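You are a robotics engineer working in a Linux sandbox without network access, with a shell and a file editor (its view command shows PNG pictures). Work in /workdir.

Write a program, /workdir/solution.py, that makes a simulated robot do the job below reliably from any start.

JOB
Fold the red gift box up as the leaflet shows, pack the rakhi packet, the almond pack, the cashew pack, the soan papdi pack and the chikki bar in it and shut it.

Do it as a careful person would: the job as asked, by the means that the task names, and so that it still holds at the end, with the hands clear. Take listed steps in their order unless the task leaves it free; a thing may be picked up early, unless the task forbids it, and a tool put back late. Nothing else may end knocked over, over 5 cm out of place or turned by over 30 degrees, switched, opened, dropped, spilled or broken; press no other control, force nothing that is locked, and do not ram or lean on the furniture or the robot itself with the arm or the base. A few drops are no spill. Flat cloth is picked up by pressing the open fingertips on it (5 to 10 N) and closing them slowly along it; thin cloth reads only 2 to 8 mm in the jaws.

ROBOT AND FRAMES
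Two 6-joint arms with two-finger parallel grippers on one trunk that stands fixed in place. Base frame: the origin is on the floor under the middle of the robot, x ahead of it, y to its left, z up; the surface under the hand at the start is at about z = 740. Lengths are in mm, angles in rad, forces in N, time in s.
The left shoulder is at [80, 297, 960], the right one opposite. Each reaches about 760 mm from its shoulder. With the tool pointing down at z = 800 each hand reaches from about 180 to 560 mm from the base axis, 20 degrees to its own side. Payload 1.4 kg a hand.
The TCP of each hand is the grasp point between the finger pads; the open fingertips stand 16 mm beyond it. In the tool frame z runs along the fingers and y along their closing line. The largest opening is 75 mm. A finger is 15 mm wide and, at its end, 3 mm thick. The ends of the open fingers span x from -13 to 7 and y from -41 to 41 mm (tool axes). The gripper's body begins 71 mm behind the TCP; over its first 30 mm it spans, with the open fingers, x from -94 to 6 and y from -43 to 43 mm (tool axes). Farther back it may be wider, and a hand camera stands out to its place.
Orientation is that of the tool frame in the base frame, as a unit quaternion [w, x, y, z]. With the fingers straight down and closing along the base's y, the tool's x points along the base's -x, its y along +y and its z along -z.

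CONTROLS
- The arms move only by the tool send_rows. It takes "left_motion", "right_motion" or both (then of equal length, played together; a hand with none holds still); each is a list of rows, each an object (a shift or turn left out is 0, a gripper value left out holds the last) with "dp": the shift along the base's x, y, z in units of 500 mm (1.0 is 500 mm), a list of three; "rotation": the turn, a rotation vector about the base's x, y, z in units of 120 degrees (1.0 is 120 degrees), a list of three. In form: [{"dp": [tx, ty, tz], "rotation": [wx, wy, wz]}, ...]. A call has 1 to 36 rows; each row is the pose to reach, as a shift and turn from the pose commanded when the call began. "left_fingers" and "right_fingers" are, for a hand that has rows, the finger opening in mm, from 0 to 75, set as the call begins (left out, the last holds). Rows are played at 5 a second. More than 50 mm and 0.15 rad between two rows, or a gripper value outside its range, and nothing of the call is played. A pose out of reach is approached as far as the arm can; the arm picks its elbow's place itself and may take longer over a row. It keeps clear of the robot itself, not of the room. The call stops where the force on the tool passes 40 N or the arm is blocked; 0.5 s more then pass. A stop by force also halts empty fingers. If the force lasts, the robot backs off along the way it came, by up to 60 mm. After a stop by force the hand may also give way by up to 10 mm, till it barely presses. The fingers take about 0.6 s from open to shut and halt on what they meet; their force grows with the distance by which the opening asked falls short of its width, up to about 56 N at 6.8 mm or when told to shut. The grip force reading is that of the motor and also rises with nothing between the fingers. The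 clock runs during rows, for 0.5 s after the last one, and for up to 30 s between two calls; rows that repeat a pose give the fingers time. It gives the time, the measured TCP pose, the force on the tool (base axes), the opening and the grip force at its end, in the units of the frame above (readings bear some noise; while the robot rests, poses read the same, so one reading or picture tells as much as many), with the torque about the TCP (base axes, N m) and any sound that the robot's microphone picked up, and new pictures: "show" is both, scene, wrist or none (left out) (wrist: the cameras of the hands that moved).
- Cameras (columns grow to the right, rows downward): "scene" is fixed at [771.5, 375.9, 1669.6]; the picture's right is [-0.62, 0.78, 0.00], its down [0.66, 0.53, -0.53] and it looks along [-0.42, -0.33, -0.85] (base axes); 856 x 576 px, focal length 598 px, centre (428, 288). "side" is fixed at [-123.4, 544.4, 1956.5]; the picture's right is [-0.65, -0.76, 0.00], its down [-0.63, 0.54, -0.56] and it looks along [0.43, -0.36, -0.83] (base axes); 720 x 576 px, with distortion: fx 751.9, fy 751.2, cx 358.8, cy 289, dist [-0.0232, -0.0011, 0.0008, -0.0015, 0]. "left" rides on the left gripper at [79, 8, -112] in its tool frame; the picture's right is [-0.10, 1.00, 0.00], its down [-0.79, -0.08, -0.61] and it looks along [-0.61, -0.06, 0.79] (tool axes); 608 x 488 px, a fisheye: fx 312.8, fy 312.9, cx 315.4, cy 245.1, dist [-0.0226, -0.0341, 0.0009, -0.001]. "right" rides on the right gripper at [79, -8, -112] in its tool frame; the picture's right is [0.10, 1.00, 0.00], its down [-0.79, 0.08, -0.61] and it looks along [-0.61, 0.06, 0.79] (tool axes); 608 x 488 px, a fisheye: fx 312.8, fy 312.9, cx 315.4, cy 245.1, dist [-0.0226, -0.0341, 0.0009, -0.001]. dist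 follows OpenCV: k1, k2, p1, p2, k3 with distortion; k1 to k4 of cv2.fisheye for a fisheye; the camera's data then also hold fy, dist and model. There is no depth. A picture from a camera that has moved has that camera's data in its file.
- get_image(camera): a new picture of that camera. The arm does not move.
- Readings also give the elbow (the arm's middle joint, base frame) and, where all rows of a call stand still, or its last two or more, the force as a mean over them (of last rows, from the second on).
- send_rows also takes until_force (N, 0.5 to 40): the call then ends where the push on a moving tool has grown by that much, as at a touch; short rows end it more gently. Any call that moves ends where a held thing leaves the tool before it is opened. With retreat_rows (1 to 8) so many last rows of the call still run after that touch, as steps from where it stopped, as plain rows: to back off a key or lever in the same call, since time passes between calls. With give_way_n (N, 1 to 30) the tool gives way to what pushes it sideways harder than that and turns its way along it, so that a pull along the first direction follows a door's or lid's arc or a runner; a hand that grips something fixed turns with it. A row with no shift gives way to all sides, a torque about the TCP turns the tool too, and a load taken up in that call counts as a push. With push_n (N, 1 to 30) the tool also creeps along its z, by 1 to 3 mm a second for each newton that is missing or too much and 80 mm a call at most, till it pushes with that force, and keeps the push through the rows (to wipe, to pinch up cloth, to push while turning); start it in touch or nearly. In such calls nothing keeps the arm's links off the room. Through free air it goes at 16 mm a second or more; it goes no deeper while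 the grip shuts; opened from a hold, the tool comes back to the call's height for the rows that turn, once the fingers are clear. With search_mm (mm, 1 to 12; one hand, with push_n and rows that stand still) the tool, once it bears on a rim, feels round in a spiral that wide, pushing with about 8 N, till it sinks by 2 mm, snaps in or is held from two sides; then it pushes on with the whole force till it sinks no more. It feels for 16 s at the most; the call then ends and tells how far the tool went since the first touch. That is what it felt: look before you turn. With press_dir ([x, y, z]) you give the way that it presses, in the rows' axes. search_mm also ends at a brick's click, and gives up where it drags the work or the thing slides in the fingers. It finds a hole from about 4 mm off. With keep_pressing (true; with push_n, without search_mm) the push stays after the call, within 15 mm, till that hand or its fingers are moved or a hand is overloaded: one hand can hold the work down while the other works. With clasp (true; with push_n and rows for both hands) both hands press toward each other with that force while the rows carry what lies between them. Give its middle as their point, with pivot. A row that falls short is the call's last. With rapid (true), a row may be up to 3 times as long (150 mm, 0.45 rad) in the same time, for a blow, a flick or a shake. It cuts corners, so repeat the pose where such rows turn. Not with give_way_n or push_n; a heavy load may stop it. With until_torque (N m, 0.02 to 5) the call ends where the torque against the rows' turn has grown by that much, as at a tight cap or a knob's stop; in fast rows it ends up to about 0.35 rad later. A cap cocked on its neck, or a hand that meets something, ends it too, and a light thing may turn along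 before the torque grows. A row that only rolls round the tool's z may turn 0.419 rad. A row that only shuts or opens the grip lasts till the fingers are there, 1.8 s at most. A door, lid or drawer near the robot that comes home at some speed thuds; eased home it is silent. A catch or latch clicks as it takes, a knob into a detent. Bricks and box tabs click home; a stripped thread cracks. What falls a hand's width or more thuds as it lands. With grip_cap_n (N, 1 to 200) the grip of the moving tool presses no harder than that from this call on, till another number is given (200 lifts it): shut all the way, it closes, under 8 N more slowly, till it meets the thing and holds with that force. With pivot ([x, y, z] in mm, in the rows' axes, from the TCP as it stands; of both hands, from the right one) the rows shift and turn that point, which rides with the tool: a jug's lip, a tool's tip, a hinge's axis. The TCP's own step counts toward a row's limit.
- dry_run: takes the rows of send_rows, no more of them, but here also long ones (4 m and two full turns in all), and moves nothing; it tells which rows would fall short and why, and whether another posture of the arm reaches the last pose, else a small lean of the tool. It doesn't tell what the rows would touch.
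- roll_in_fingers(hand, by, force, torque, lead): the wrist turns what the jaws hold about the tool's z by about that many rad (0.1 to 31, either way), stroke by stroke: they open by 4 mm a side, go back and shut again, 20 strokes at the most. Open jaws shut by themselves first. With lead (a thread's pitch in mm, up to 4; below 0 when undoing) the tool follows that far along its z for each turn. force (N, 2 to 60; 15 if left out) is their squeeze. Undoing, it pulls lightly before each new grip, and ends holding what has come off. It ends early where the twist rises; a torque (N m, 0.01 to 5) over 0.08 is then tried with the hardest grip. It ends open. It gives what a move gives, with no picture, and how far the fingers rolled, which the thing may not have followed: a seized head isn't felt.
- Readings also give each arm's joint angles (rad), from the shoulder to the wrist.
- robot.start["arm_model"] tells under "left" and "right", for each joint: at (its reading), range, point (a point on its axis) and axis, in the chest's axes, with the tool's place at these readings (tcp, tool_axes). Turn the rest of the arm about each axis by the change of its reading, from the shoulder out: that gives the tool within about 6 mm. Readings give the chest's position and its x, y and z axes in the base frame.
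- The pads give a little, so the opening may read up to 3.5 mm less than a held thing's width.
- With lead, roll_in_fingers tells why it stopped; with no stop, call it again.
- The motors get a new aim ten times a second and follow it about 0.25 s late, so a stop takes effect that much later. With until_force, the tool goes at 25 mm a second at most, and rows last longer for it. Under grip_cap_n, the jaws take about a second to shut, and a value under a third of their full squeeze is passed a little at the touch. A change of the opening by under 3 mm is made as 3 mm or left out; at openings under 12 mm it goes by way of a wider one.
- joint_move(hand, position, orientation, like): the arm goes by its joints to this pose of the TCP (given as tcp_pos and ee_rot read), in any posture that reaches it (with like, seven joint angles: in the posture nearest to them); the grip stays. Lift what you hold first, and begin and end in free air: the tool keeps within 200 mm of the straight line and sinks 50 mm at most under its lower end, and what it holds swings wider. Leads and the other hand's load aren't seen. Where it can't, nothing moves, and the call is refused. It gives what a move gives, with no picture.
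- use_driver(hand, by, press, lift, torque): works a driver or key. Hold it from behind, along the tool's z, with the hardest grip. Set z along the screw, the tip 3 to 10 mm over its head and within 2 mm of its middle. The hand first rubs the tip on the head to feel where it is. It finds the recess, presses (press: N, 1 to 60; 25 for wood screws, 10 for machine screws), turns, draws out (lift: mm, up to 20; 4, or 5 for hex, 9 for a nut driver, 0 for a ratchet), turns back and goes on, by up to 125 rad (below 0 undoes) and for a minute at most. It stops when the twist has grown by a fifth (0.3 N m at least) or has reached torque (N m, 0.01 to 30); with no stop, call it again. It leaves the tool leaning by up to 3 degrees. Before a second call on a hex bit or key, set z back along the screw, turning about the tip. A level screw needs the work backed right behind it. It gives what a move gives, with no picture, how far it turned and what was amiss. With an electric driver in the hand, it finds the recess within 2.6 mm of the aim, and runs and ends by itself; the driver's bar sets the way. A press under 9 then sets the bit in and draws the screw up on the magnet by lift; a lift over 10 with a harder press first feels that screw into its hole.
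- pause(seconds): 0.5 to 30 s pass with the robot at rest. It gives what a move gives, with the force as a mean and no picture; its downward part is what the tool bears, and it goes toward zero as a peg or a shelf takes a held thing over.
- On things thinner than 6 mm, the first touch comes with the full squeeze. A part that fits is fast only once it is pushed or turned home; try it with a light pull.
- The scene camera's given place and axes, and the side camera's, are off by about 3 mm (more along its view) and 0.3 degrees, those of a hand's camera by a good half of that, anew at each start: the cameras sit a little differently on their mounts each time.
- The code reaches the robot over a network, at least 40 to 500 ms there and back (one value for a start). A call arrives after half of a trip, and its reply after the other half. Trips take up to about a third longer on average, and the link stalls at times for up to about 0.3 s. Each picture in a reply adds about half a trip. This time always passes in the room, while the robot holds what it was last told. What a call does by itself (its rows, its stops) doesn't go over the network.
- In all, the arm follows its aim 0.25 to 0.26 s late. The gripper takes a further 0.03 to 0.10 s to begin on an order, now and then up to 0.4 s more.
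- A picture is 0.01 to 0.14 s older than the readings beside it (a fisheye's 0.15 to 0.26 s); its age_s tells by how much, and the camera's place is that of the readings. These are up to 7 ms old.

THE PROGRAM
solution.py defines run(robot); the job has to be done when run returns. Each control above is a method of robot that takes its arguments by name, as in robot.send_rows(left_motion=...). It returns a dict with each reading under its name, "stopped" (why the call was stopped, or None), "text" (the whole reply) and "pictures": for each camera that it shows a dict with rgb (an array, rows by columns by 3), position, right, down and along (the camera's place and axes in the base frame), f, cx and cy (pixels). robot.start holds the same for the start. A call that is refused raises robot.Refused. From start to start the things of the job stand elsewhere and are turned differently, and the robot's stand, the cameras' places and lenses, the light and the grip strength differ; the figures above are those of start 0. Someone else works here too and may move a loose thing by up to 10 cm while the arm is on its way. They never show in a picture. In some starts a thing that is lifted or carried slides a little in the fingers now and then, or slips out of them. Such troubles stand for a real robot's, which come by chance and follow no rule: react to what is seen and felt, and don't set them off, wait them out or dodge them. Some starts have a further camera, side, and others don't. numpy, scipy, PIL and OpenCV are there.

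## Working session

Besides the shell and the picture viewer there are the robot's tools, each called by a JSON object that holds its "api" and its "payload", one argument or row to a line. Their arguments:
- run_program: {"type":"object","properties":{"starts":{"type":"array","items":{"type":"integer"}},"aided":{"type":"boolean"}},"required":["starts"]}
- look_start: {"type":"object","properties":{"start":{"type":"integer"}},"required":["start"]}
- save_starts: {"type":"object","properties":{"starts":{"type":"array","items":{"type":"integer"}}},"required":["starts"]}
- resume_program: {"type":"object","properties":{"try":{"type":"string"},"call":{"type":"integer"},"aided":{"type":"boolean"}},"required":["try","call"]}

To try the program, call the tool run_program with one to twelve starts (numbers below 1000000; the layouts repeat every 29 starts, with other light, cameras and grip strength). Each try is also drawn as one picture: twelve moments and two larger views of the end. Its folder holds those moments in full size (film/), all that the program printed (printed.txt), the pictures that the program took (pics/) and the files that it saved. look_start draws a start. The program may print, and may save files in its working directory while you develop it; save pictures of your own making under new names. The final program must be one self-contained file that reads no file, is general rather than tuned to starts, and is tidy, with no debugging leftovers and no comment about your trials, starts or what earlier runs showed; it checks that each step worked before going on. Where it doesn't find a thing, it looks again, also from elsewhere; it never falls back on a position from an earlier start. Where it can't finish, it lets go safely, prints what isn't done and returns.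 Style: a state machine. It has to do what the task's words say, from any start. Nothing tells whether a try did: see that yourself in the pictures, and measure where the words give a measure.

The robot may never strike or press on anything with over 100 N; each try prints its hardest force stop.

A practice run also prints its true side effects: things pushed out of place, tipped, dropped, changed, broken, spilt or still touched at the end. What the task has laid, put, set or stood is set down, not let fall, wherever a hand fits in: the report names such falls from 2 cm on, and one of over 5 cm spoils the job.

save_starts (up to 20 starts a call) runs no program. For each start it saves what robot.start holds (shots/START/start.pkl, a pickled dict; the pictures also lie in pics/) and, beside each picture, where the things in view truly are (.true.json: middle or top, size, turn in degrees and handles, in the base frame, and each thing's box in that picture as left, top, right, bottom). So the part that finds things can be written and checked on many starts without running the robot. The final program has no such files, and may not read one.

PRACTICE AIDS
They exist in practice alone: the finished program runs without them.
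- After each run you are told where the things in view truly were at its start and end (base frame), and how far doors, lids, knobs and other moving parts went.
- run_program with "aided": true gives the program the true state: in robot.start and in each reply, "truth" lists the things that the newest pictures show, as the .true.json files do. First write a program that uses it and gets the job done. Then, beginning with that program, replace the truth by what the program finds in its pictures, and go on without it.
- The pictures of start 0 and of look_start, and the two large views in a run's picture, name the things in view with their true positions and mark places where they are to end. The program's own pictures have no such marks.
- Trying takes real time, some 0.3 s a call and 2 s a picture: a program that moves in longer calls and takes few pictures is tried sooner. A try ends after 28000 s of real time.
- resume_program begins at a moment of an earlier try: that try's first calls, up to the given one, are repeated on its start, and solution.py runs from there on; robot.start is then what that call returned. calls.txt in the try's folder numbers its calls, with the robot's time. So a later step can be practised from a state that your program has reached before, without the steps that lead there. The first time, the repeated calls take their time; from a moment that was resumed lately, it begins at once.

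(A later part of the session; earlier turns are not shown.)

View /tmp/a.png

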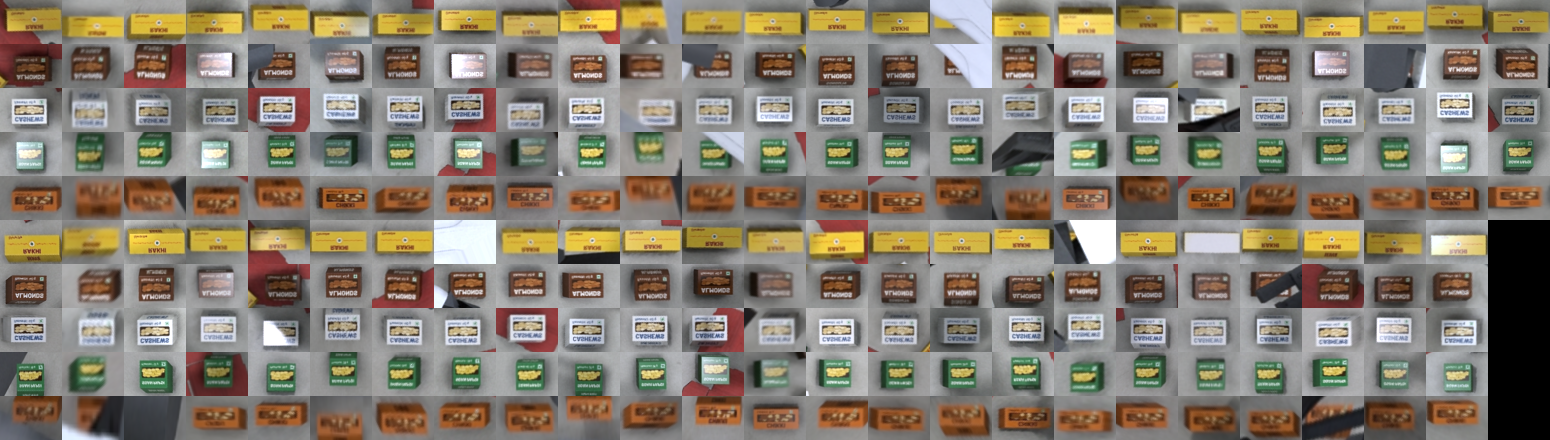

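```bash
cd /workdir/src && wc -l *.py *.sh && cat a_kin.py b_cam.py c_carton.py
```

```text
  183 a_kin.py
   71 b_cam.py
  127 c_carton.py
  183 d_track.py
   43 dv.py
  300 e_arms.py
  152 f_plan.py
  209 g_steps.py
  224 h_fold.py
  112 i_pack.py
   31 mock.py
   22 t1.py
   14 t2.py
   15 t3.py
   31 t4.py
   21 t5.py
   22 t6.py
   15 t7.py
   40 x1.py
   11 x2.py
   55 x_dev.py
    3 b.sh
    3 build.sh
    2 m.sh
    2 o.sh
 1891 total
"""Folds the gift box up from its flat blank, packs the five gifts in it and shuts it."""
import heapq
from itertools import product

import cv2
import numpy as np
from scipy.spatial.distance import cdist
from scipy.spatial.transform import Rotation

# ---------------------------------------------------------------- geometry

X, Y, Z = np.eye(3)
rad, deg = np.radians, np.degrees
TABLE = 740.0
CROSS = np.array([np.cross(np.eye(3), axis).ravel() for axis in np.eye(3)])


def norm(v):
    return np.linalg.norm(v, axis=-1)


def unit(v):
    return v / (norm(v)[..., None] + 1e-12)


def wrap(a):
    return (a + np.pi) % (2 * np.pi) - np.pi


def skew(v):
    return (v @ CROSS).reshape(*np.shape(v), 3)


def spin(v):
    """Rotation matrices of rotation vectors."""
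    a = norm(v)[..., None, None] + 1e-12
    k = skew(v) / a
    return np.eye(3) + np.sin(a) * k + (1 - np.cos(a)) * k @ k


def about(axis, a):
    return spin(np.asarray(a, float)[..., None] * axis)


def rotvec(R):
    return Rotation.from_matrix(R).as_rotvec()


def flip(R):
    return np.swapaxes(R, -1, -2)


def apply(R, v):
    return (R @ np.asarray(v, float)[..., None])[..., 0]


def frame(p, R=np.eye(3), point=np.zeros(3)):
    """The poses (4 x 4) with axes R that bring their own point to p."""
    p = np.asarray(p, float) - apply(R, point)
    T = np.zeros((*p.shape[:-1], 4, 4))
    T[..., :3, :3], T[..., :3, 3], T[..., 3, 3] = R, p, 1
    return T


def place(T, point):
    return apply(T[..., :3, :3], point) + T[..., :3, 3]


def local(T, p):
    return apply(flip(T[..., :3, :3]), p - T[..., :3, 3])


def shifted(T, by):
    return frame(T[..., :3, 3] + by, T[..., :3, :3])


def blend(A, B, t, point):
    """Poses between A and B along which the given tool point goes straight."""
    a, b = place(A, point), place(B, point)
    turn = rotvec(B[:3, :3] @ A[:3, :3].T)
    return frame(a + t[:, None] * (b - a), spin(t[:, None] * turn) @ A[:3, :3], point)


def apart(A, B):
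    return norm(A[:3, 3] - B[:3, 3]), norm(rotvec(B[:3, :3] @ A[:3, :3].T))


def box_gap(centres, radii, boxes):
    """The least gap between each set of balls and the boxes (pose, half size)."""
    gap = np.full(centres.shape[:-2], np.inf)
    for T, half in boxes:
        outside = np.maximum(abs((centres - T[:3, 3]) @ T[:3, :3]) - half, 0)
        gap = np.minimum(gap, (norm(outside) - radii).min(-1))
    return gap


# ---------------------------------------------------------------- the arms' build

HANDS = ("left", "right")
SIDE = {"left": 1, "right": -1}
DOWN = np.diag([-1.0, 1, -1])
FLANGE = np.array([[0.0, 0, 1], [0, 1, 0], [-1, 0, 0]])
WRIST = np.array([44.0, 0, 166.3])
TIP = np.array([1.0, 0, 16])
UPPER, FORE = 264.0, np.array([245.0, 0, 60])
LOW = np.array([-2.5, -1.536, -1.536, -1.536, -1.536, -2.059])
HIGH = np.array([2.5, 2.059, 1.483, 1.536, 1.536, 2.059])
STIFFNESS = np.array([80, 80, 80, 10.5, 10.5, 10.5]) * 900  # N mm a rad
FRICTION_LAG = np.array([3, 10.5, 5, 4.3, 5, 4.6]) / 1000  # rad


def shoulder(hand):
    return np.array([60.0, 300 * SIDE[hand], 960])


def chain(hand, q):
    """The tool's pose, and a point on and the direction of each joint's axis."""
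    R = about(Z, q[..., 0])
    start = shoulder(hand) + 20 * R[..., 0]
    axes = [R[..., 2]] + [R[..., 1]] * 3
    R = R @ about(Y, q[..., 1])
    elbow = start + UPPER * R[..., 2]
    R = R @ about(Y, q[..., 2])
    knuckle = elbow + R @ FORE
    R = R @ about(Y, q[..., 3])
    wrist = knuckle + 74 * R[..., 0]
    axes.append(R[..., 2])
    R = R @ about(Z, q[..., 4])
    axes.append(R[..., 0])
    R = R @ about(X, q[..., 5]) @ FLANGE
    points = [shoulder(hand) + 0 * start, start, elbow, knuckle, wrist, wrist]
    return frame(wrist + R @ WRIST, R), np.stack(points, -2), np.stack(axes, -2)


def solve_joints(hand, T):
    """Joint angles for tool poses, and how far (about rad) they stay from every limit."""
    w = place(T, -WRIST) - shoulder(hand)
    heading = np.arctan2(w[..., 1], w[..., 0])
    M = about(Z, -heading) @ T[..., :3, :3] @ FLANGE.T
    pitch = np.arctan2(-M[..., 2, 0], M[..., 0, 0])
    r = norm(w[..., :2]) - 20 - 74 * np.cos(pitch)
    z = w[..., 2] + 74 * np.sin(pitch)
    fore, span = norm(FORE), np.hypot(r, z)
    bend = np.arccos(np.clip((span**2 - UPPER**2 - fore**2) / (2 * UPPER * fore), -1, 1))
    lift = np.arctan2(r, z) - np.arctan2(fore * np.sin(bend), UPPER + fore * np.cos(bend))
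    elbow = bend - np.arctan2(FORE[0], FORE[2])
    q = np.stack([heading, lift, elbow, pitch - lift - elbow, np.arcsin(np.clip(M[..., 1, 0], -1, 1)),
                  np.arctan2(-M[..., 1, 2], M[..., 1, 1])], -1)
    return q, np.minimum(np.minimum(q - LOW, HIGH - q).min(-1), (UPPER + fore - 8 - span) / 100)


def read_joints(hand, reply):
    q, s = reply[hand + "_joint angles"], SIDE[hand]
    return np.array([-s * q[0], q[1], q[3] - np.pi / 2, q[4], s * (q[5] - np.pi / 2), -s * q[6]])


def read_pose(hand, reply):
    R = Rotation.from_quat(np.roll(reply[hand + "_ee_rot"], -1)).as_matrix()
    return frame(reply[hand + "_tcp_pos"], R)


# Balls (x, z, radius in the tool frame) that fill a finger, the fingertip first.
FINGER = np.array([(0.5, 12, 4), (1, 0, 5), (-13, 2, 4), (0, -14, 6), (-14, -12, 6), (-27, -12, 5), (-1, -31, 8),
                   (-21, -29, 8), (-42, -28, 7), (-4, -52, 11), (-31, -50, 11), (-59, -42, 9), (-80, -56, 12)], float)
PALM = [(x, y, -91, 21) for x in (-74, -44, -14) for y in (-23, 0, 23)]
PALM += [(-44, 0, -128, 40), (-44, 0, -166, 40), (15, 0, -128, 14), (45, 0, -128, 14)]
TIP_BALLS = 6


def balls(hand, q, opening, burden=()):
    """Centres and radii of balls that fill the arm and its burden; the first TIP_BALLS are the ends of the fingers."""
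    T, points, axes = chain(hand, q)
    own = [(x, s * (opening / 2 + 0.7 * r), z, r) for x, z, r in FINGER for s in (1, -1)]
    own = np.array(own + PALM + [(79, 8 * SIDE[hand], -114, 23)] + list(burden))
    centres = [place(T[..., None, :, :], own[:, :3]), points[..., 4:5, :] + axes[..., 4:5, :] * [[30], [56]]]
    radii = [own[:, 3], [36, 34]]
    for joint, count, radius in ((4, 2, 40), (3, 5, 46), (2, 4, 50)):
        a, b = points[..., joint, None, :], points[..., joint - 1, None, :]
        centres.append(a + (b - a) * np.linspace(0, 1, count + 1)[1:, None])
        radii.append([radius] * count)
    return np.concatenate(centres, -2), np.concatenate(radii)


from a_kin import *  #DEV
# ---------------------------------------------------------------- cameras


class View:
    """One picture with its lens, and its camera's pose (x right, y down, z ahead)."""

    def __init__(self, name, picture):
        self.name, self.rgb = name, picture["rgb"]
        self.fisheye = picture.get("model") == "fisheye"
        self.focal = np.array([picture["f"], picture.get("fy", picture["f"])])
        self.centre = np.array([picture["cx"], picture["cy"]])
        self.dist = np.array(picture.get("dist", np.zeros(5)), float)
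        axes = np.array([picture["right"], picture["down"], picture["along"]], float).T
        self.told = self.pose = frame(picture["position"], Rotation.from_matrix(axes).as_matrix())
        self.smooth = cv2.GaussianBlur(self.rgb.astype("f4"), (0, 0), 0.7)

    @property
    def eye(self):
        return self.pose[:3, 3]

    def distort(self, x, y):
        k1, k2, p1, p2, k3 = self.dist
        r2 = x * x + y * y
        s = 1 + r2 * (k1 + r2 * (k2 + r2 * k3))
        return np.stack([x * s + 2 * p1 * x * y + p2 * (r2 + 2 * x * x),
                         y * s + 2 * p2 * x * y + p1 * (r2 + 2 * y * y)], -1)

    def fisheye_gain(self, angle):
        return 1 + sum(k * angle ** (2 * i + 2) for i, k in enumerate(self.dist))

    def project(self, points):
        q = (points - self.eye) @ self.pose[:3, :3]
        if self.fisheye:
            angle = np.minimum(np.arctan2(norm(q[..., :2]), q[..., 2]), 1.3)
            xy = unit(q[..., :2]) * (angle * self.fisheye_gain(angle))[..., None]
        else:
            depth = np.maximum(q[..., 2], 0.7 * norm(q[..., :2]) + 1e-6)
            xy = self.distort(q[..., 0] / depth, q[..., 1] / depth)
        return xy * self.focal + self.centre

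    def rays(self, pixels):
        xy = (pixels - self.centre) / self.focal
        if self.fisheye:
            angle = norm(xy)
            for _ in range(5):
                angle = np.minimum(norm(xy) / self.fisheye_gain(angle), 1.3)
            q = np.concatenate([unit(xy) * np.sin(angle)[..., None], np.cos(angle)[..., None]], -1)
        else:
            flat = xy
            for _ in range(4):
                flat = flat + xy - self.distort(flat[..., 0], flat[..., 1])
            q = unit(np.concatenate([flat, np.ones_like(flat[..., :1])], -1))
        return q @ self.pose[:3, :3].T

    def shows(self, pixels, border=5):
        inside = ((pixels > border) & (pixels < np.array(self.rgb.shape[1::-1]) - border)).all(-1)
        return inside & (norm((pixels - self.centre) / self.focal) < 0.955) if self.fisheye else inside

    def sample(self, pixels):
        uv = (pixels - 0.5).astype("f4")
        return cv2.remap(self.smooth, uv[..., 0], uv[..., 1], cv2.INTER_LINEAR, borderMode=cv2.BORDER_REPLICATE)

    def behind(self, points, centres, radii):
        """Which of the points lie behind one of the balls."""
        way, to = points - self.eye, centres - self.eye
        along = unit(way) @ to.T
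        miss = (to**2).sum(1) - along**2
        return ((miss < radii**2) & (along > 0) & (along - radii < norm(way)[:, None])).any(1)


from b_cam import *  #DEV
# ---------------------------------------------------------------- the carton
# Box frame: origin on the table under the middle of the floor, y toward the lid.

CARD = 2.8
WALL = 53.1


def mirrored(half):
    return half + [(-x, y) for x, y in half[::-1]]


def cut_blank():
    """For each panel: its parent, its outline, the middle of its crease and the way from there to its free edge."""
    tab = [(39.5, -198.3), (40.5, -201.3), (71.5, -201.3), (72.5, -198.3)]
    panels = {
        "floor": (None, mirrored([(101.5, -86.6), (101.5, 86.5)]), None, None),
        "front": ("floor", mirrored([(102.5, -139.7), (102.5, -86.6)]), (0, -86.6), (0, -1)),
        "top": ("front", mirrored([(99, -146.4), (99.5, -139.7)]), (0, -139.7), (0, -1)),
        "inner": ("top", mirrored(tab + [(96, -198.3), (99, -146.4)]), (0, -146.4), (0, -1)),
        "back": ("floor", mirrored([(101.3, 86.5), (101.3, 139.5)]), (0, 86.5), (0, 1)),
        "lid": ("back", mirrored([(97.2, 139.5), (97.2, 302.7)]), (0, 139.5), (0, 1)),
        "flap": ("lid", mirrored([(93, 302.7), (80.5, 347.6)]), (0, 302.7), (0, 1)),
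    }
    side = [(101.5, -83.3), (154.7, -83.3), (154.7, 83.3), (101.5, 83.3)]
    ear = [(105, 83.3), (152.8, 83.3), (152.8, 124), (143.3, 143.6), (105, 143.6)]
    wing = [(97.2, 146), (104, 147.3), (112, 152.3), (121, 160.5), (131, 174), (142.2, 195), (142.2, 278.5),
            (97.2, 296.5)]
    for s, sign in ((1, "+"), (-1, "-")):
        panels["side" + sign] = ("floor", np.multiply(side, (s, 1)), (s * 101.5, 0), (s, 0))
        for e, name in ((-1, "fore"), (1, "aft")):
            panels[name + sign] = ("side" + sign, np.multiply(ear, (s, e)), (s * 128.9, e * 83.3), (0, e))
        panels["wing" + sign] = ("lid", np.multiply(wing, (s, 1)), (s * 97.2, 236), (s, 0))
    return panels


class Panel:
    def __init__(self, name, parent, outline, crease, way):
        self.name, self.parent, self.outline = name, parent, np.array(outline, float)
        low, high = self.outline.min(0), self.outline.max(0)
        self.middle, self.half = np.append((low + high) / 2, 0), np.append(high - low, CARD) / 2
        self.mask = np.zeros((1200, 700), "u1")
        cv2.fillPoly(self.mask, [np.round((self.outline + [175, 220]) * 32).astype("i4")], 1, shift=4)
        if parent:
            way = np.append(way, 0.0)
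            self.crease = frame(np.append(crease, 0), np.c_[way, np.cross(Z, way), Z])
            self.length = ((self.outline - crease) @ way[:2]).max() - 3 * (name == "inner")  # less its tabs

    def covers(self, points):
        i = np.clip(np.round((points[:, :2] + [175, 220]) * 2), 0, [699, 1199]).astype(int)
        return self.mask[i[:, 1], i[:, 0]] > 0


PANELS = {name: Panel(name, *data) for name, data in cut_blank().items()}
NAMES = list(PANELS)
FOLDS = NAMES[1:]
SLOT = np.array([(39.5, -82.2), (39.5, -77.6), (72.5, -77.6), (72.5, -82.2)])


def lineage(name):
    return [name] + lineage(PANELS[name].parent) if name else []


def family(name):
    return [other for other in NAMES if name in lineage(other)]


def cut_edges(step=5.0):
    """Points along the blank's cut edges: panel number, place, outward normal."""
    rows = []
    loops = [(i, panel.outline, 1) for i, panel in enumerate(PANELS.values())]
    for i, loop, outward in loops + [(0, SLOT * (s, 1), -1) for s in (1, -1)]:
        after = np.roll(loop, -1, 0)
        hand = outward * np.sign(np.sum(loop[:, 0] * after[:, 1] - loop[:, 1] * after[:, 0]))
        for a, b in zip(loop, after):
            count = int(norm(b - a) / step)
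            normal = unit(b - a)[::-1] * (hand, -hand)
            rows += [(i, *(a + (b - a) * (k + 0.5) / count), 0, *normal, 0) for k in range(count)]
    rows = np.array(rows)
    beyond = rows[:, 1:4] + rows[:, 4:]
    free = ~np.any([p.covers(beyond) & (rows[:, 0] != i) for i, p in enumerate(PANELS.values())], 0)
    return rows[free, 0].astype(int), rows[free, 1:4], rows[free, 4:]


EDGE_PANEL, EDGE_POINT, EDGE_NORMAL = cut_edges()
MOVES_WITH = np.array([[fold in lineage(name) for fold in FOLDS] for name in NAMES])


def panel_frames(box, angles):
    """For each panel the pose that takes its points on the flat blank into the room."""
    frames = {"floor": shifted(box, Z * CARD / 2)}
    for name in FOLDS:
        crease = PANELS[name].crease
        fold = frame(crease[:3, 3], about(crease[:3, 1], -angles[name]), crease[:3, 3])
        frames[name] = frames[PANELS[name].parent] @ fold
    return frames


def card_depth(frames, eye, rays):
    """How far each ray goes till it meets the carton."""
    depth = np.full(len(rays), np.inf)
    for name, T in frames.items():
        start, way = local(T, eye), rays @ T[:3, :3]
        face = np.sign(start[2]) * CARD / 2
        t = np.clip((face - start[2]) / np.where(abs(way[:, 2]) < 1e-6, 1e-6, way[:, 2]), -1, 1e4)
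        meets = (t > 0) & (t < depth) & PANELS[name].covers(start + way * t[:, None])
        depth[meets] = t[meets]
    return depth


def rest_angle(folded):
    """Where a crease springs back to after it has been folded that far."""
    return 0.58 * np.maximum(folded - rad(12), 0)


def crease_moment(name, angle, rest):
    """What it takes (N mm) to hold a crease at an angle; a side bears on its ears when it is folded far over."""
    width = 2 * abs(PANELS[name].crease[:3, 1]) @ PANELS[name].half
    strain = np.clip(angle - np.maximum(rest, rest_angle(angle)), 0, None) + rad(7)
    return width * strain + ("side" in name) * 1750 * np.clip(angle - rad(136), 0, rad(24))


def panel_boxes(frames, names):
    """The panels as boxes: pose and half size."""
    return [(frames[name] @ frame(PANELS[name].middle), PANELS[name].half) for name in names]
```

```bash
cd /workdir/src && cat d_track.py e_arms.py
```

```text
from c_carton import *  #DEV
# ---------------------------------------------------------------- tracking

POSE, ANGLES = slice(0, 3), slice(3, 17)
CAMERA = {"left": slice(17, 41), "right": slice(41, 65), "scene": slice(65, 71), "side": slice(71, 77)}
# A hand's errors: joint zeros, shift and tilt of its shoulder, its camera's mount, and what holds only nearby.
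HAND_DOUBT = [0.02, 0.02, 0.02, 0.04, 0.04, 0.05] + [9] * 3 + [0.015] * 3 + [1.5] * 3 + [0.003] * 3
NEARBY_DOUBT = np.array([1.0] * 3 + [0.0035] * 3)
FIXED_DOUBT = [4] * 3 + [0.005] * 3


def error_basis(hand, q):
    """How the hand's first twelve errors shift and turn the tool; and the tool's pose as read."""
    T, points, axes = chain(hand, q)
    arms = T[..., None, :3, 3] - points
    joints = flip(np.concatenate([np.cross(axes, arms), axes], -1))
    mount = np.zeros_like(joints) + np.eye(6)
    mount[..., :3, 3:] = -skew(arms[..., 0, :])
    return np.concatenate([joints, mount], -1), T


def nudged(T, twist):
    return frame(T[..., :3, 3] + twist[..., :3], spin(twist[..., 3:]) @ T[..., :3, :3])


def find_red_edges(view, pixels, normals, reach):
    """Along each normal, how far off (px) red card ends, and whether it does so clearly."""
    steps = np.arange(-reach.max() - 4, reach.max() + 4.01, 0.5)
    lines = pixels[:, None] + normals[:, None] * steps[:, None]
    across = normals[:, None, ::-1] * (1, -1)
    colour = sum(view.sample(lines + k * across) for k in (-2.5, 0, 2.5)) / 3
    excess = colour[..., 0] - colour[..., 1]
    red = np.clip(((colour[..., 0] - colour[..., 1:].max(-1)) / (colour[..., 0] + 12) - 0.2) / 0.2, 0, 1)
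    red[~view.shows(lines, 1)] = np.nan
    i = np.arange(8, len(steps) - 8)
    score = np.mean([red[:, i - k] for k in range(2, 8)], 0) - np.min([red[:, i + k] for k in range(1, 6)], 0)
    score += 0.1 * (excess[:, i - 2] - excess[:, i + 2]) / (abs(excess[:, i - 4]) + 10)
    score -= 0.2 * abs(steps[i]) / reach[:, None] + 9 * (abs(steps[i]) > reach[:, None])
    score = np.nan_to_num(score, nan=-1)
    j = i[score.argmax(1)]
    profile = np.take_along_axis(excess, j[:, None] + np.arange(-7, 8), 1)
    inside = profile[:, :3].mean(1, keepdims=True)
    profile[:, 7:] = np.minimum.accumulate(profile[:, 7:], 1)
    share = np.clip((profile - profile[:, -1:]) / np.maximum(inside - profile[:, -1:], 1), 0, 1)
    return steps[j] + (share.sum(1) - 7.5) / 2, score.max(1) > 0.45


class Tracker:
    """A Kalman filter over the carton's pose and folds and the errors of hands and cameras, fed by card edges."""

    def __init__(self):
        doubt = [1, 1, 1] + [0.01] * 14 + (HAND_DOUBT + list(NEARBY_DOUBT)) * 2 + FIXED_DOUBT * 2
        self.x, self.cov = np.zeros(len(doubt)), np.diag(np.square(doubt))
        self.seen_at = {hand: np.zeros(6) for hand in HANDS}

    @property
    def box(self):
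        return frame([*self.x[:2], TABLE], about(Z, self.x[2]))

    @property
    def angles(self):
        return dict(zip(FOLDS, self.x[ANGLES]))

    def frames(self, **angles):
        return panel_frames(self.box, {**self.angles, **angles})

    def assume(self, index, value, doubt):
        self.x[index], self.cov[index, :], self.cov[:, index] = value, 0, 0
        self.cov[index, index] = np.square(doubt)

    def assume_fold(self, name, angle, doubt):
        self.assume(3 + FOLDS.index(name), angle, doubt)

    def fold_doubt(self, name):
        return np.sqrt(self.cov.diagonal()[3 + FOLDS.index(name)])

    def loosen(self, shift, folds=rad(0.5)):
        """The carton may have moved by about that many mm."""
        self.cov[range(17), range(17)] += np.square([shift, shift, shift / 150] + [folds] * 14)

    def nearness(self, hand, q):
        return np.exp(-((q - self.seen_at[hand]) ** 2).sum(-1) / 0.5)

    def hand_error(self, hand, q):
        basis, T = error_basis(hand, q)
        errors = self.x[CAMERA[hand]]
        return basis @ errors[:12] + self.nearness(hand, q)[..., None] * errors[18:], T

    def true_pose(self, hand, q):
        twist, T = self.hand_error(hand, q)
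        return nudged(T, twist)

    def joints(self, hand, T):
        """The joint readings at which the tool truly stands at T, and their margin."""
        q, margin = solve_joints(hand, T)
        for _ in range(2):
            q, margin = solve_joints(hand, nudged(T, -self.hand_error(hand, q)[0]))
        return q, margin

    def aim(self, view):
        """Corrects the view's pose; returns how its shift and turn depend on its camera's errors."""
        errors = self.x[CAMERA[view.name]]
        if view.name not in HANDS:
            view.pose = nudged(view.told, errors)
            return np.eye(6)
        basis, T = error_basis(view.name, view.q)
        mount, lever = np.kron(np.eye(2), T[:3, :3]), np.eye(6)
        lever[:3, 3:] = -skew(view.told[:3, 3] - T[:3, 3])
        view.pose = self.true_pose(view.name, view.q) @ np.linalg.inv(T) @ nudged(view.told, mount @ errors[12:18])
        return np.hstack([lever @ basis, mount, lever])

    def edges(self, view, hiding):
        """The red faces' borders that the view should show: panel, point, pixel, normal, pixels a mm."""
        frames = self.frames()
        T = np.array(list(frames.values()))[EDGE_PANEL]
        sight = local(T, view.eye) - EDGE_POINT
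        own = EDGE_POINT + np.sign(sight[:, 2:]) * Z * CARD / 2
        points = place(T, own)
        pixels = view.project(points)
        slope = np.stack([view.project(points + axis) - pixels for axis in (X, Y, Z)], -1)
        normals = unit(apply(slope @ T[:, :3, :3], np.cross(EDGE_NORMAL, Z))[:, ::-1] * (1, -1))
        outward = (apply(slope @ T[:, :3, :3], EDGE_NORMAL) * normals).sum(1)
        normals *= np.sign(outward)[:, None]
        slope = apply(flip(slope), normals)
        cut_width = -(slope * T[:, :3, 2]).sum(1) * np.sign(sight[:, 2]) * CARD
        good = view.shows(pixels) & (abs(outward) > 0.14) & ~view.behind(points, *hiding)
        good &= card_depth(frames, view.eye, unit(points - view.eye)) > norm(sight) - 4
        clear = np.all([np.isinf(card_depth(frames, view.eye, view.rays(pixels + k * normals))) for k in (2, 4)], 0)
        good &= clear | (cut_width > 2.5)
        return EDGE_PANEL[good], own[good], pixels[good], normals[good], slope[good]

    def sensitivity(self, view, panel, own, slope):
        """The edge points in the room, and how their pixels move with the state."""
        frames = self.frames()
        points = place(np.array(list(frames.values()))[panel], own)
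        J = np.zeros((len(points), len(self.x)))
        J[:, :2], J[:, 2] = slope[:, :2], np.cross(points - self.box[:3, 3], slope)[:, 2]
        creases = np.array([frames[name] @ PANELS[name].crease for name in FOLDS])
        levers = np.cross(points[:, None] - creases[:, :3, 3], slope[:, None])
        J[:, ANGLES] = -(levers * creases[:, :3, 1]).sum(-1) * MOVES_WITH[panel]
        camera = self.aim(view)
        J[:, CAMERA[view.name]] = -np.hstack([slope, np.cross(points - view.eye, slope)]) @ camera
        return points, J

    def move_on(self, hand, q):
        """Errors that held only near the last picture's posture fade."""
        keep, i = self.nearness(hand, q), np.arange(CAMERA[hand].stop - 6, CAMERA[hand].stop)
        self.x[i] *= keep
        self.cov[i] *= keep
        self.cov[:, i] *= keep
        self.cov[i, i] += (1.05 - keep**2) * NEARBY_DOUBT**2
        self.seen_at[hand] = q

    def see(self, view, hiding):
        """Fits the state to a picture; returns the share of the expected edge points that were found."""
        if view.name in HANDS:
            self.move_on(view.name, view.q)
        prior, information, share, cov = self.x.copy(), np.linalg.inv(self.cov), 0.0, self.cov
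        for limit in (45, 24, 12, 6, 3, 3):
            self.aim(view)
            panel, own, pixels, normals, slope = self.edges(view, hiding(view))
            if len(panel) < 10:
                return 0.0
            J = self.sensitivity(view, panel, own, slope)[1]
            reach = np.clip(2 + 2.5 * np.sqrt(((J @ self.cov) * J).sum(1)), 3, limit)
            if reach.max() < limit / 2:
                continue
            offsets, found = find_red_edges(view, pixels, normals, reach)
            target = (pixels * normals).sum(1) + offsets
            noise = np.maximum(0.7, reach / 4)
            for _ in range(3):
                points, J = self.sensitivity(view, panel, own, slope)
                miss = target - (view.project(points) * normals).sum(1)
                weight = found / (noise**2 + miss**2) / 4
                cov = np.linalg.inv(information + (J.T * weight) @ J)
                self.x += cov @ (J.T @ (weight * miss) - information @ (self.x - prior))
            share = np.mean(found & (abs(miss) < 1.5))
        self.cov = (cov + cov.T) / 2
        self.aim(view)
        view.fit = panel, pixels, normals, offsets, found  #DEV
        return share


from d_track import *  #DEV
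# ---------------------------------------------------------------- moving the arms

NO_FORCE = np.zeros(3)
SHELF = frame([40, 0, 860]), np.array([140, 415, 36])
TRUNK = frame([0, 0, 1200]), np.array([90, 150, 330])


class Trouble(Exception):
    """A step could not be done as planned."""


def load_offset(hand, q, force, tip):
    """How far the soft joints must be told beyond q for the tool point to push with that force; and its share of
    the most that the arm may trail its command."""
    T, points, axes = chain(hand, q)
    levers = np.cross(axes, place(T, tip)[..., None, :] - points)
    offset = apply(levers, force) / STIFFNESS
    return offset, np.maximum(norm(apply(flip(levers), offset)) / 140, norm(apply(flip(axes), offset)) / 0.42)


class Arm:
    """One arm, moved in true poses: its errors, friction and softness are made up for."""

    def __init__(self, rig, hand):
        self.rig, self.hand, self.tracker = rig, hand, rig.tracker
        self.reset()
        self.in_step, self.burden = True, np.zeros((0, 4))

    def reset(self):
        """Takes the measured pose for the commanded one, till the next rest in free air tells better."""
        self.in_step = False
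        self.sent = read_pose(self.hand, self.rig.reply)
        self.aim = self.wish = self.q
        self.push, self.tip, self.lag, self.trim = NO_FORCE, TIP, np.zeros(6), np.zeros(6)

    @property
    def q(self):
        return solve_joints(self.hand, read_pose(self.hand, self.rig.reply))[0]

    @property
    def pose(self):
        return self.tracker.true_pose(self.hand, self.q)

    @property
    def goal(self):
        return self.tracker.true_pose(self.hand, self.aim)

    @property
    def opening(self):
        return self.rig.reply[self.hand + "_gripper_width"]

    @property
    def squeeze(self):
        return self.rig.reply[self.hand + "_finger_force"]

    @property
    def force(self):
        return np.array(self.rig.reply[self.hand + "_contact_force"])

    @property
    def other(self):
        return self.rig.arms[1 - HANDS.index(self.hand)]

    def balls(self, poses=None, opening=None):
        q = solve_joints(self.hand, self.pose if poses is None else poses)[0]
        return balls(self.hand, q, self.opening if opening is None else opening, self.burden)

    def drive(self, q, forces, tip, rest=1, fingers=None, cap=None, look=False):
        """Plays a path of joint readings, with a push at the tool point; tells whether it ran to its end."""
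        rows, last = [], self.sent
        offset, strain = load_offset(self.hand, q, forces, tip)
        for wish in q + self.trim + offset / np.maximum(strain, 1)[:, None]:
            self.lag = np.clip(self.lag + (wish - self.wish) / 0.002, -1, 1)
            self.wish = wish
            T = chain(self.hand, np.clip(wish + self.lag * FRICTION_LAG, LOW, HIGH))[0]
            count = int(np.max(np.divide(apart(last, T), (49, 0.147)))) + 1
            rows += list(blend(last, T, np.arange(1, count + 1) / count, np.zeros(3)))
            last = T
        rows += [last] * rest
        self.aim, self.push, self.tip = q[-1], np.broadcast_to(forces, (len(q), 3))[-1], tip
        for first in range(0, len(rows), 36):
            part = np.array(rows[first:first + 36])
            shifts = (part[:, :3, 3] - self.sent[:3, 3]) / 500
            turns = rotvec(part[:, :3, :3] @ self.sent[:3, :3].T) / rad(120)
            order = {self.hand + "_motion": [{"dp": s.tolist(), "rotation": t.tolist()} for s, t in zip(shifts, turns)]}
            if fingers is not None and first == 0:
                order.update({self.hand + "_fingers": float(np.clip(fingers, 0, 75)), "grip_cap_n": cap or 200})
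            if look and first + 36 >= len(rows):
                order["show"] = "wrist"
            self.sent = part[-1]
            reply = self.rig.call(self.rig.robot.send_rows, **order)
            if "out of reach" in reply["text"]:
                log("REACH", [l[:200] for l in reply["text"].split("\n") if "reach" in l])  #DEV
                self.in_step = False
            if reply["stopped"]:
                log("STOP", self.hand, reply["stopped"])  #DEV
                self.reset()
                return False
        return True

    def glide(self, poses, forces=NO_FORCE, tip=TIP, step=30, turn=0.12, **how):
        """Moves through true poses, the tool point going straight from one to the next."""
        poses = np.reshape(poses, (-1, 4, 4))
        path, pushes, A, a = [], [], self.goal, self.push
        for B, b in zip(poses, np.broadcast_to(forces, (len(poses), 3))):
            count = int(max(norm(place(B, tip) - place(A, tip)) / step, apart(A, B)[1] / turn, norm(b - a) / (3 if norm(b) > norm(a) else 6))) + 1
            t = np.arange(1, count + 1) / count
            path.append(blend(A, B, t, tip))
            pushes.append(a + t[:, None] * (b - a))
            A, a = B, b
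        return self.drive(self.tracker.joints(self.hand, np.concatenate(path))[0], np.concatenate(pushes), tip, **how)

    def stay(self, rest=1, **how):
        return self.drive(self.aim[None], self.push, self.tip, rest, **how)

    def settle(self, within=2.0, tries=2):
        """Takes out what the arm, in free air, has come to rest off its goal."""
        for _ in range(tries):
            log("   settle", self.hand, place(self.pose, self.tip) - place(self.goal, self.tip), deg(self.q - self.aim))  #DEV
            if norm(place(self.pose, self.tip) - place(self.goal, self.tip)) < within:
                return
            miss = self.aim - self.q
            self.trim = self.trim + np.clip(miss, -0.02, 0.02) * (abs(miss) > 0.0025)
            self.stay(0)

    def approach(self, pose, tip=TIP):
        """Takes a close look from a pose just clear of the work, and comes to rest there exactly."""
        self.glide(pose, tip=tip, step=20, look=True)
        self.settle()

    def rise(self, by=70, **how):
        return self.glide(shifted(self.goal, Z * by), rest=int("look" in how), **how)

    def room(self, poses, opening, boxes=None, tips=True, table=TABLE):
        """For each pose, the least gap (mm) between this arm and the table or the boxes."""
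        centres, radii = self.balls(poses, opening)
        gap = (centres[..., TIP_BALLS:, 2] - radii[TIP_BALLS:]).min(-1) - table + 4
        if not tips:
            centres, radii = centres[..., TIP_BALLS:, :], radii[TIP_BALLS:]
        return np.minimum(gap, box_gap(centres, radii, self.rig.solids() if boxes is None else boxes))

    def gap_to(self, poses, opening, others):
        """For each pose, the least gap between this arm and the given balls."""
        (centres, radii), (far, far_radii) = self.balls(poses, opening), others
        far_radii = np.broadcast_to(far_radii, far.shape[:-1]).ravel()
        gaps = (cdist(centres.reshape(-1, 3), far.reshape(-1, 3)) - far_radii).min(1)
        return (gaps.reshape(centres.shape[:-1]) - radii).min(-1)

    def parking(self):
        side = SIDE[self.hand]
        return frame([310, 310 * side, 930], DOWN)

    def route(self, target, opening, start=None, others=None):
        """Joint postures that lead to the target without touching anything, or None."""
        start = self.goal if start is None else start
        others = others or self.other.balls()

        def gaps(q):
            T = self.tracker.true_pose(self.hand, q)
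            low = T[:, 2, 3] - TABLE - 20
            return np.minimum.reduce([self.room(T, opening), self.gap_to(T, opening, others) - 10, low])

        ends = np.array([start, target])
        stops = [ends, self.parking()[None]] + [shifted(ends, Z * up + way) for up, way in DETOURS[self.hand]]
        nodes, margins = self.tracker.joints(self.hand, np.concatenate(stops))
        room = gaps(nodes)
        usable = [i for i in range(1, len(nodes)) if i == 1 or (margins[i] > 0.03 and room[i] > 12)]
        queue, reached = [(0.0, 0.0, [0])], set()
        while queue:
            _, spent, path = heapq.heappop(queue)
            i = path[-1]
            if i in reached:
                continue
            if len(path) > 1:
                a, b = nodes[path[-2]], nodes[i]
                t = np.linspace(0, 1, int(abs(b - a).max() / 0.05) + 3)
                needed = np.minimum(12, np.minimum(room[path[-2]] - 2 + 60 * t, room[i] - 2 + 60 * (1 - t)))
                if (gaps(a + (b - a) * t[:, None]) < needed).any():
                    continue
            if i == 1:
                return nodes[path]
            reached.add(i)
            for j in usable:
                cost = spent + norm(nodes[j] - nodes[i]) + 0.2
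                heapq.heappush(queue, (cost + norm(nodes[1] - nodes[j]), cost, path + [j]))
        return None

    def follow(self, nodes, **how):
        """Runs through joint postures at the pace that the rows allow."""
        path = []
        for a, b in zip(nodes, nodes[1:]):
            T = chain(self.hand, np.linspace(a, b, 9))[0]
            count = int(8 * max(np.max(np.divide(apart(A, B), (40, 0.135))) for A, B in zip(T, T[1:]))) + 1
            path.append(np.linspace(a, b, count + 1)[1:])
        self.trim = np.zeros(6)
        if not self.drive(np.concatenate(path), NO_FORCE, TIP, **how):
            raise Trouble(f"the {self.hand} arm was stopped on its way")

    def regain(self):
        """After a stop or a row that fell short: lifts the hand clear and learns where it is commanded to be."""
        for _ in range(4):
            if self.in_step:
                return
            if self.room(self.pose, self.opening) < 8 or self.pose[2, 3] < TABLE + 35 or norm(self.force) > 9:
                self.rise(30)
                continue
            self.stay(2)
            wanted, got = chain(self.hand, self.aim)[0], read_pose(self.hand, self.rig.reply)
            log("resync", self.hand, got[:3, 3] - wanted[:3, 3])  #DEV
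            self.sent = frame(self.sent[:3, 3] + got[:3, 3] - wanted[:3, 3],
                              self.sent[:3, :3] @ wanted[:3, :3].T @ got[:3, :3])
            self.aim, self.in_step = self.q, True
            self.wish = self.aim + self.trim

    def travel(self, target, opening=None, **how):
        """Goes to a pose in free air, sending the other arm away if it is in the way."""
        self.regain()
        width = self.opening if opening is None else max(opening, self.opening)
        nodes = self.route(target, width) if self.gap_to(target, width, self.other.balls()) > 6 else None
        if nodes is None and not self.other.push.any():
            self.other.park()
            nodes = self.route(target, width)
        if nodes is None:
            raise Trouble(f"no free way for the {self.hand} arm")
        self.follow(nodes, **{"rest": 0, "fingers": opening, **how})

    def park(self):
        self.regain()
        if apart(self.goal, self.parking())[0] > 30:
            nodes = self.route(self.parking(), self.opening)
            if nodes is None:
                raise Trouble(f"the {self.hand} arm cannot withdraw")
            self.follow(nodes, rest=0)


DETOURS = {hand: [(up, np.array([x, y * SIDE[hand], 0])) for up in (60, 130) for x, y in
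                  ((0, 0), (-70, 0), (70, 0), (0, 100), (-60, 200), (60, 100))] for hand in HANDS}


class Rig:
    """The robot, what it knows of the scene, and the calls between the two."""

    def __init__(self, robot):
        self.robot, self.reply = robot, robot.start
        self.tracker = Tracker()
        self.arms = [Arm(self, hand) for hand in HANDS]
        self.packs, self.furniture = {}, [SHELF, TRUNK]
        self.share, self.table_edge = {}, 180.0

    def call(self, control, **order):
        reply = control(**order)
        self.reply = {**self.reply, **reply}
        record(self, order, reply)  #DEV
        for name, picture in (reply.get("pictures") or {}).items():
            self.see(self.view(name, picture))
        return reply

    def view(self, name, picture):
        view = View(name, picture)
        if name in HANDS:
            view.q = self.arms[HANDS.index(name)].q
        return view

    def see(self, view):
        self.share[view.name] = self.tracker.see(view, self.hiding)
        seen(self, view)  #DEV

    def snap(self, *names):
        for name in names:
            if name in self.robot.start["pictures"] or name in HANDS:
                self.call(self.robot.get_image, camera=name)

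    def hiding(self, view):
        """Balls that cover what stands in front of the carton."""
        rows = []
        for arm in self.arms:
            centres, radii = arm.balls()
            keep = norm(centres - view.eye) > radii + 12
            rows.append(np.c_[centres, radii + (4 if arm.hand == view.name else 8)][keep])
        for T, half in self.solids(NAMES, furniture=False):
            spots = np.array([(x, y, 0) for x in np.linspace(-0.8, 0.8, 5) for y in (-0.55, 0, 0.55)]) * half
            rows.append(np.c_[place(T, spots), np.full(len(spots), 18)])
        rows = np.vstack(rows)
        return rows[:, :3], rows[:, 3]

    def solids(self, skip=(), furniture=True):
        """Boxes (pose, half size) that the arms must not touch."""
        boxes = [(pack.pose, pack.size / 2) for name, pack in self.packs.items() if name not in skip and not pack.held]
        panels = panel_boxes(self.tracker.frames(), [name for name in NAMES if name not in skip])
        boxes += [(T, half) for T, half in panels if T[2, 3] + abs(T[2, :3]) @ half > TABLE + 9]
        return boxes + self.furniture * furniture

    def origin(self, name):
        """The frame of a crease, of a pack, of the box or of the room."""
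        if name in FOLDS:
            return self.tracker.frames()[PANELS[name].parent] @ PANELS[name].crease
        return self.tracker.box if name == "box" else np.eye(4) if name == "room" else self.packs[name].pose
```

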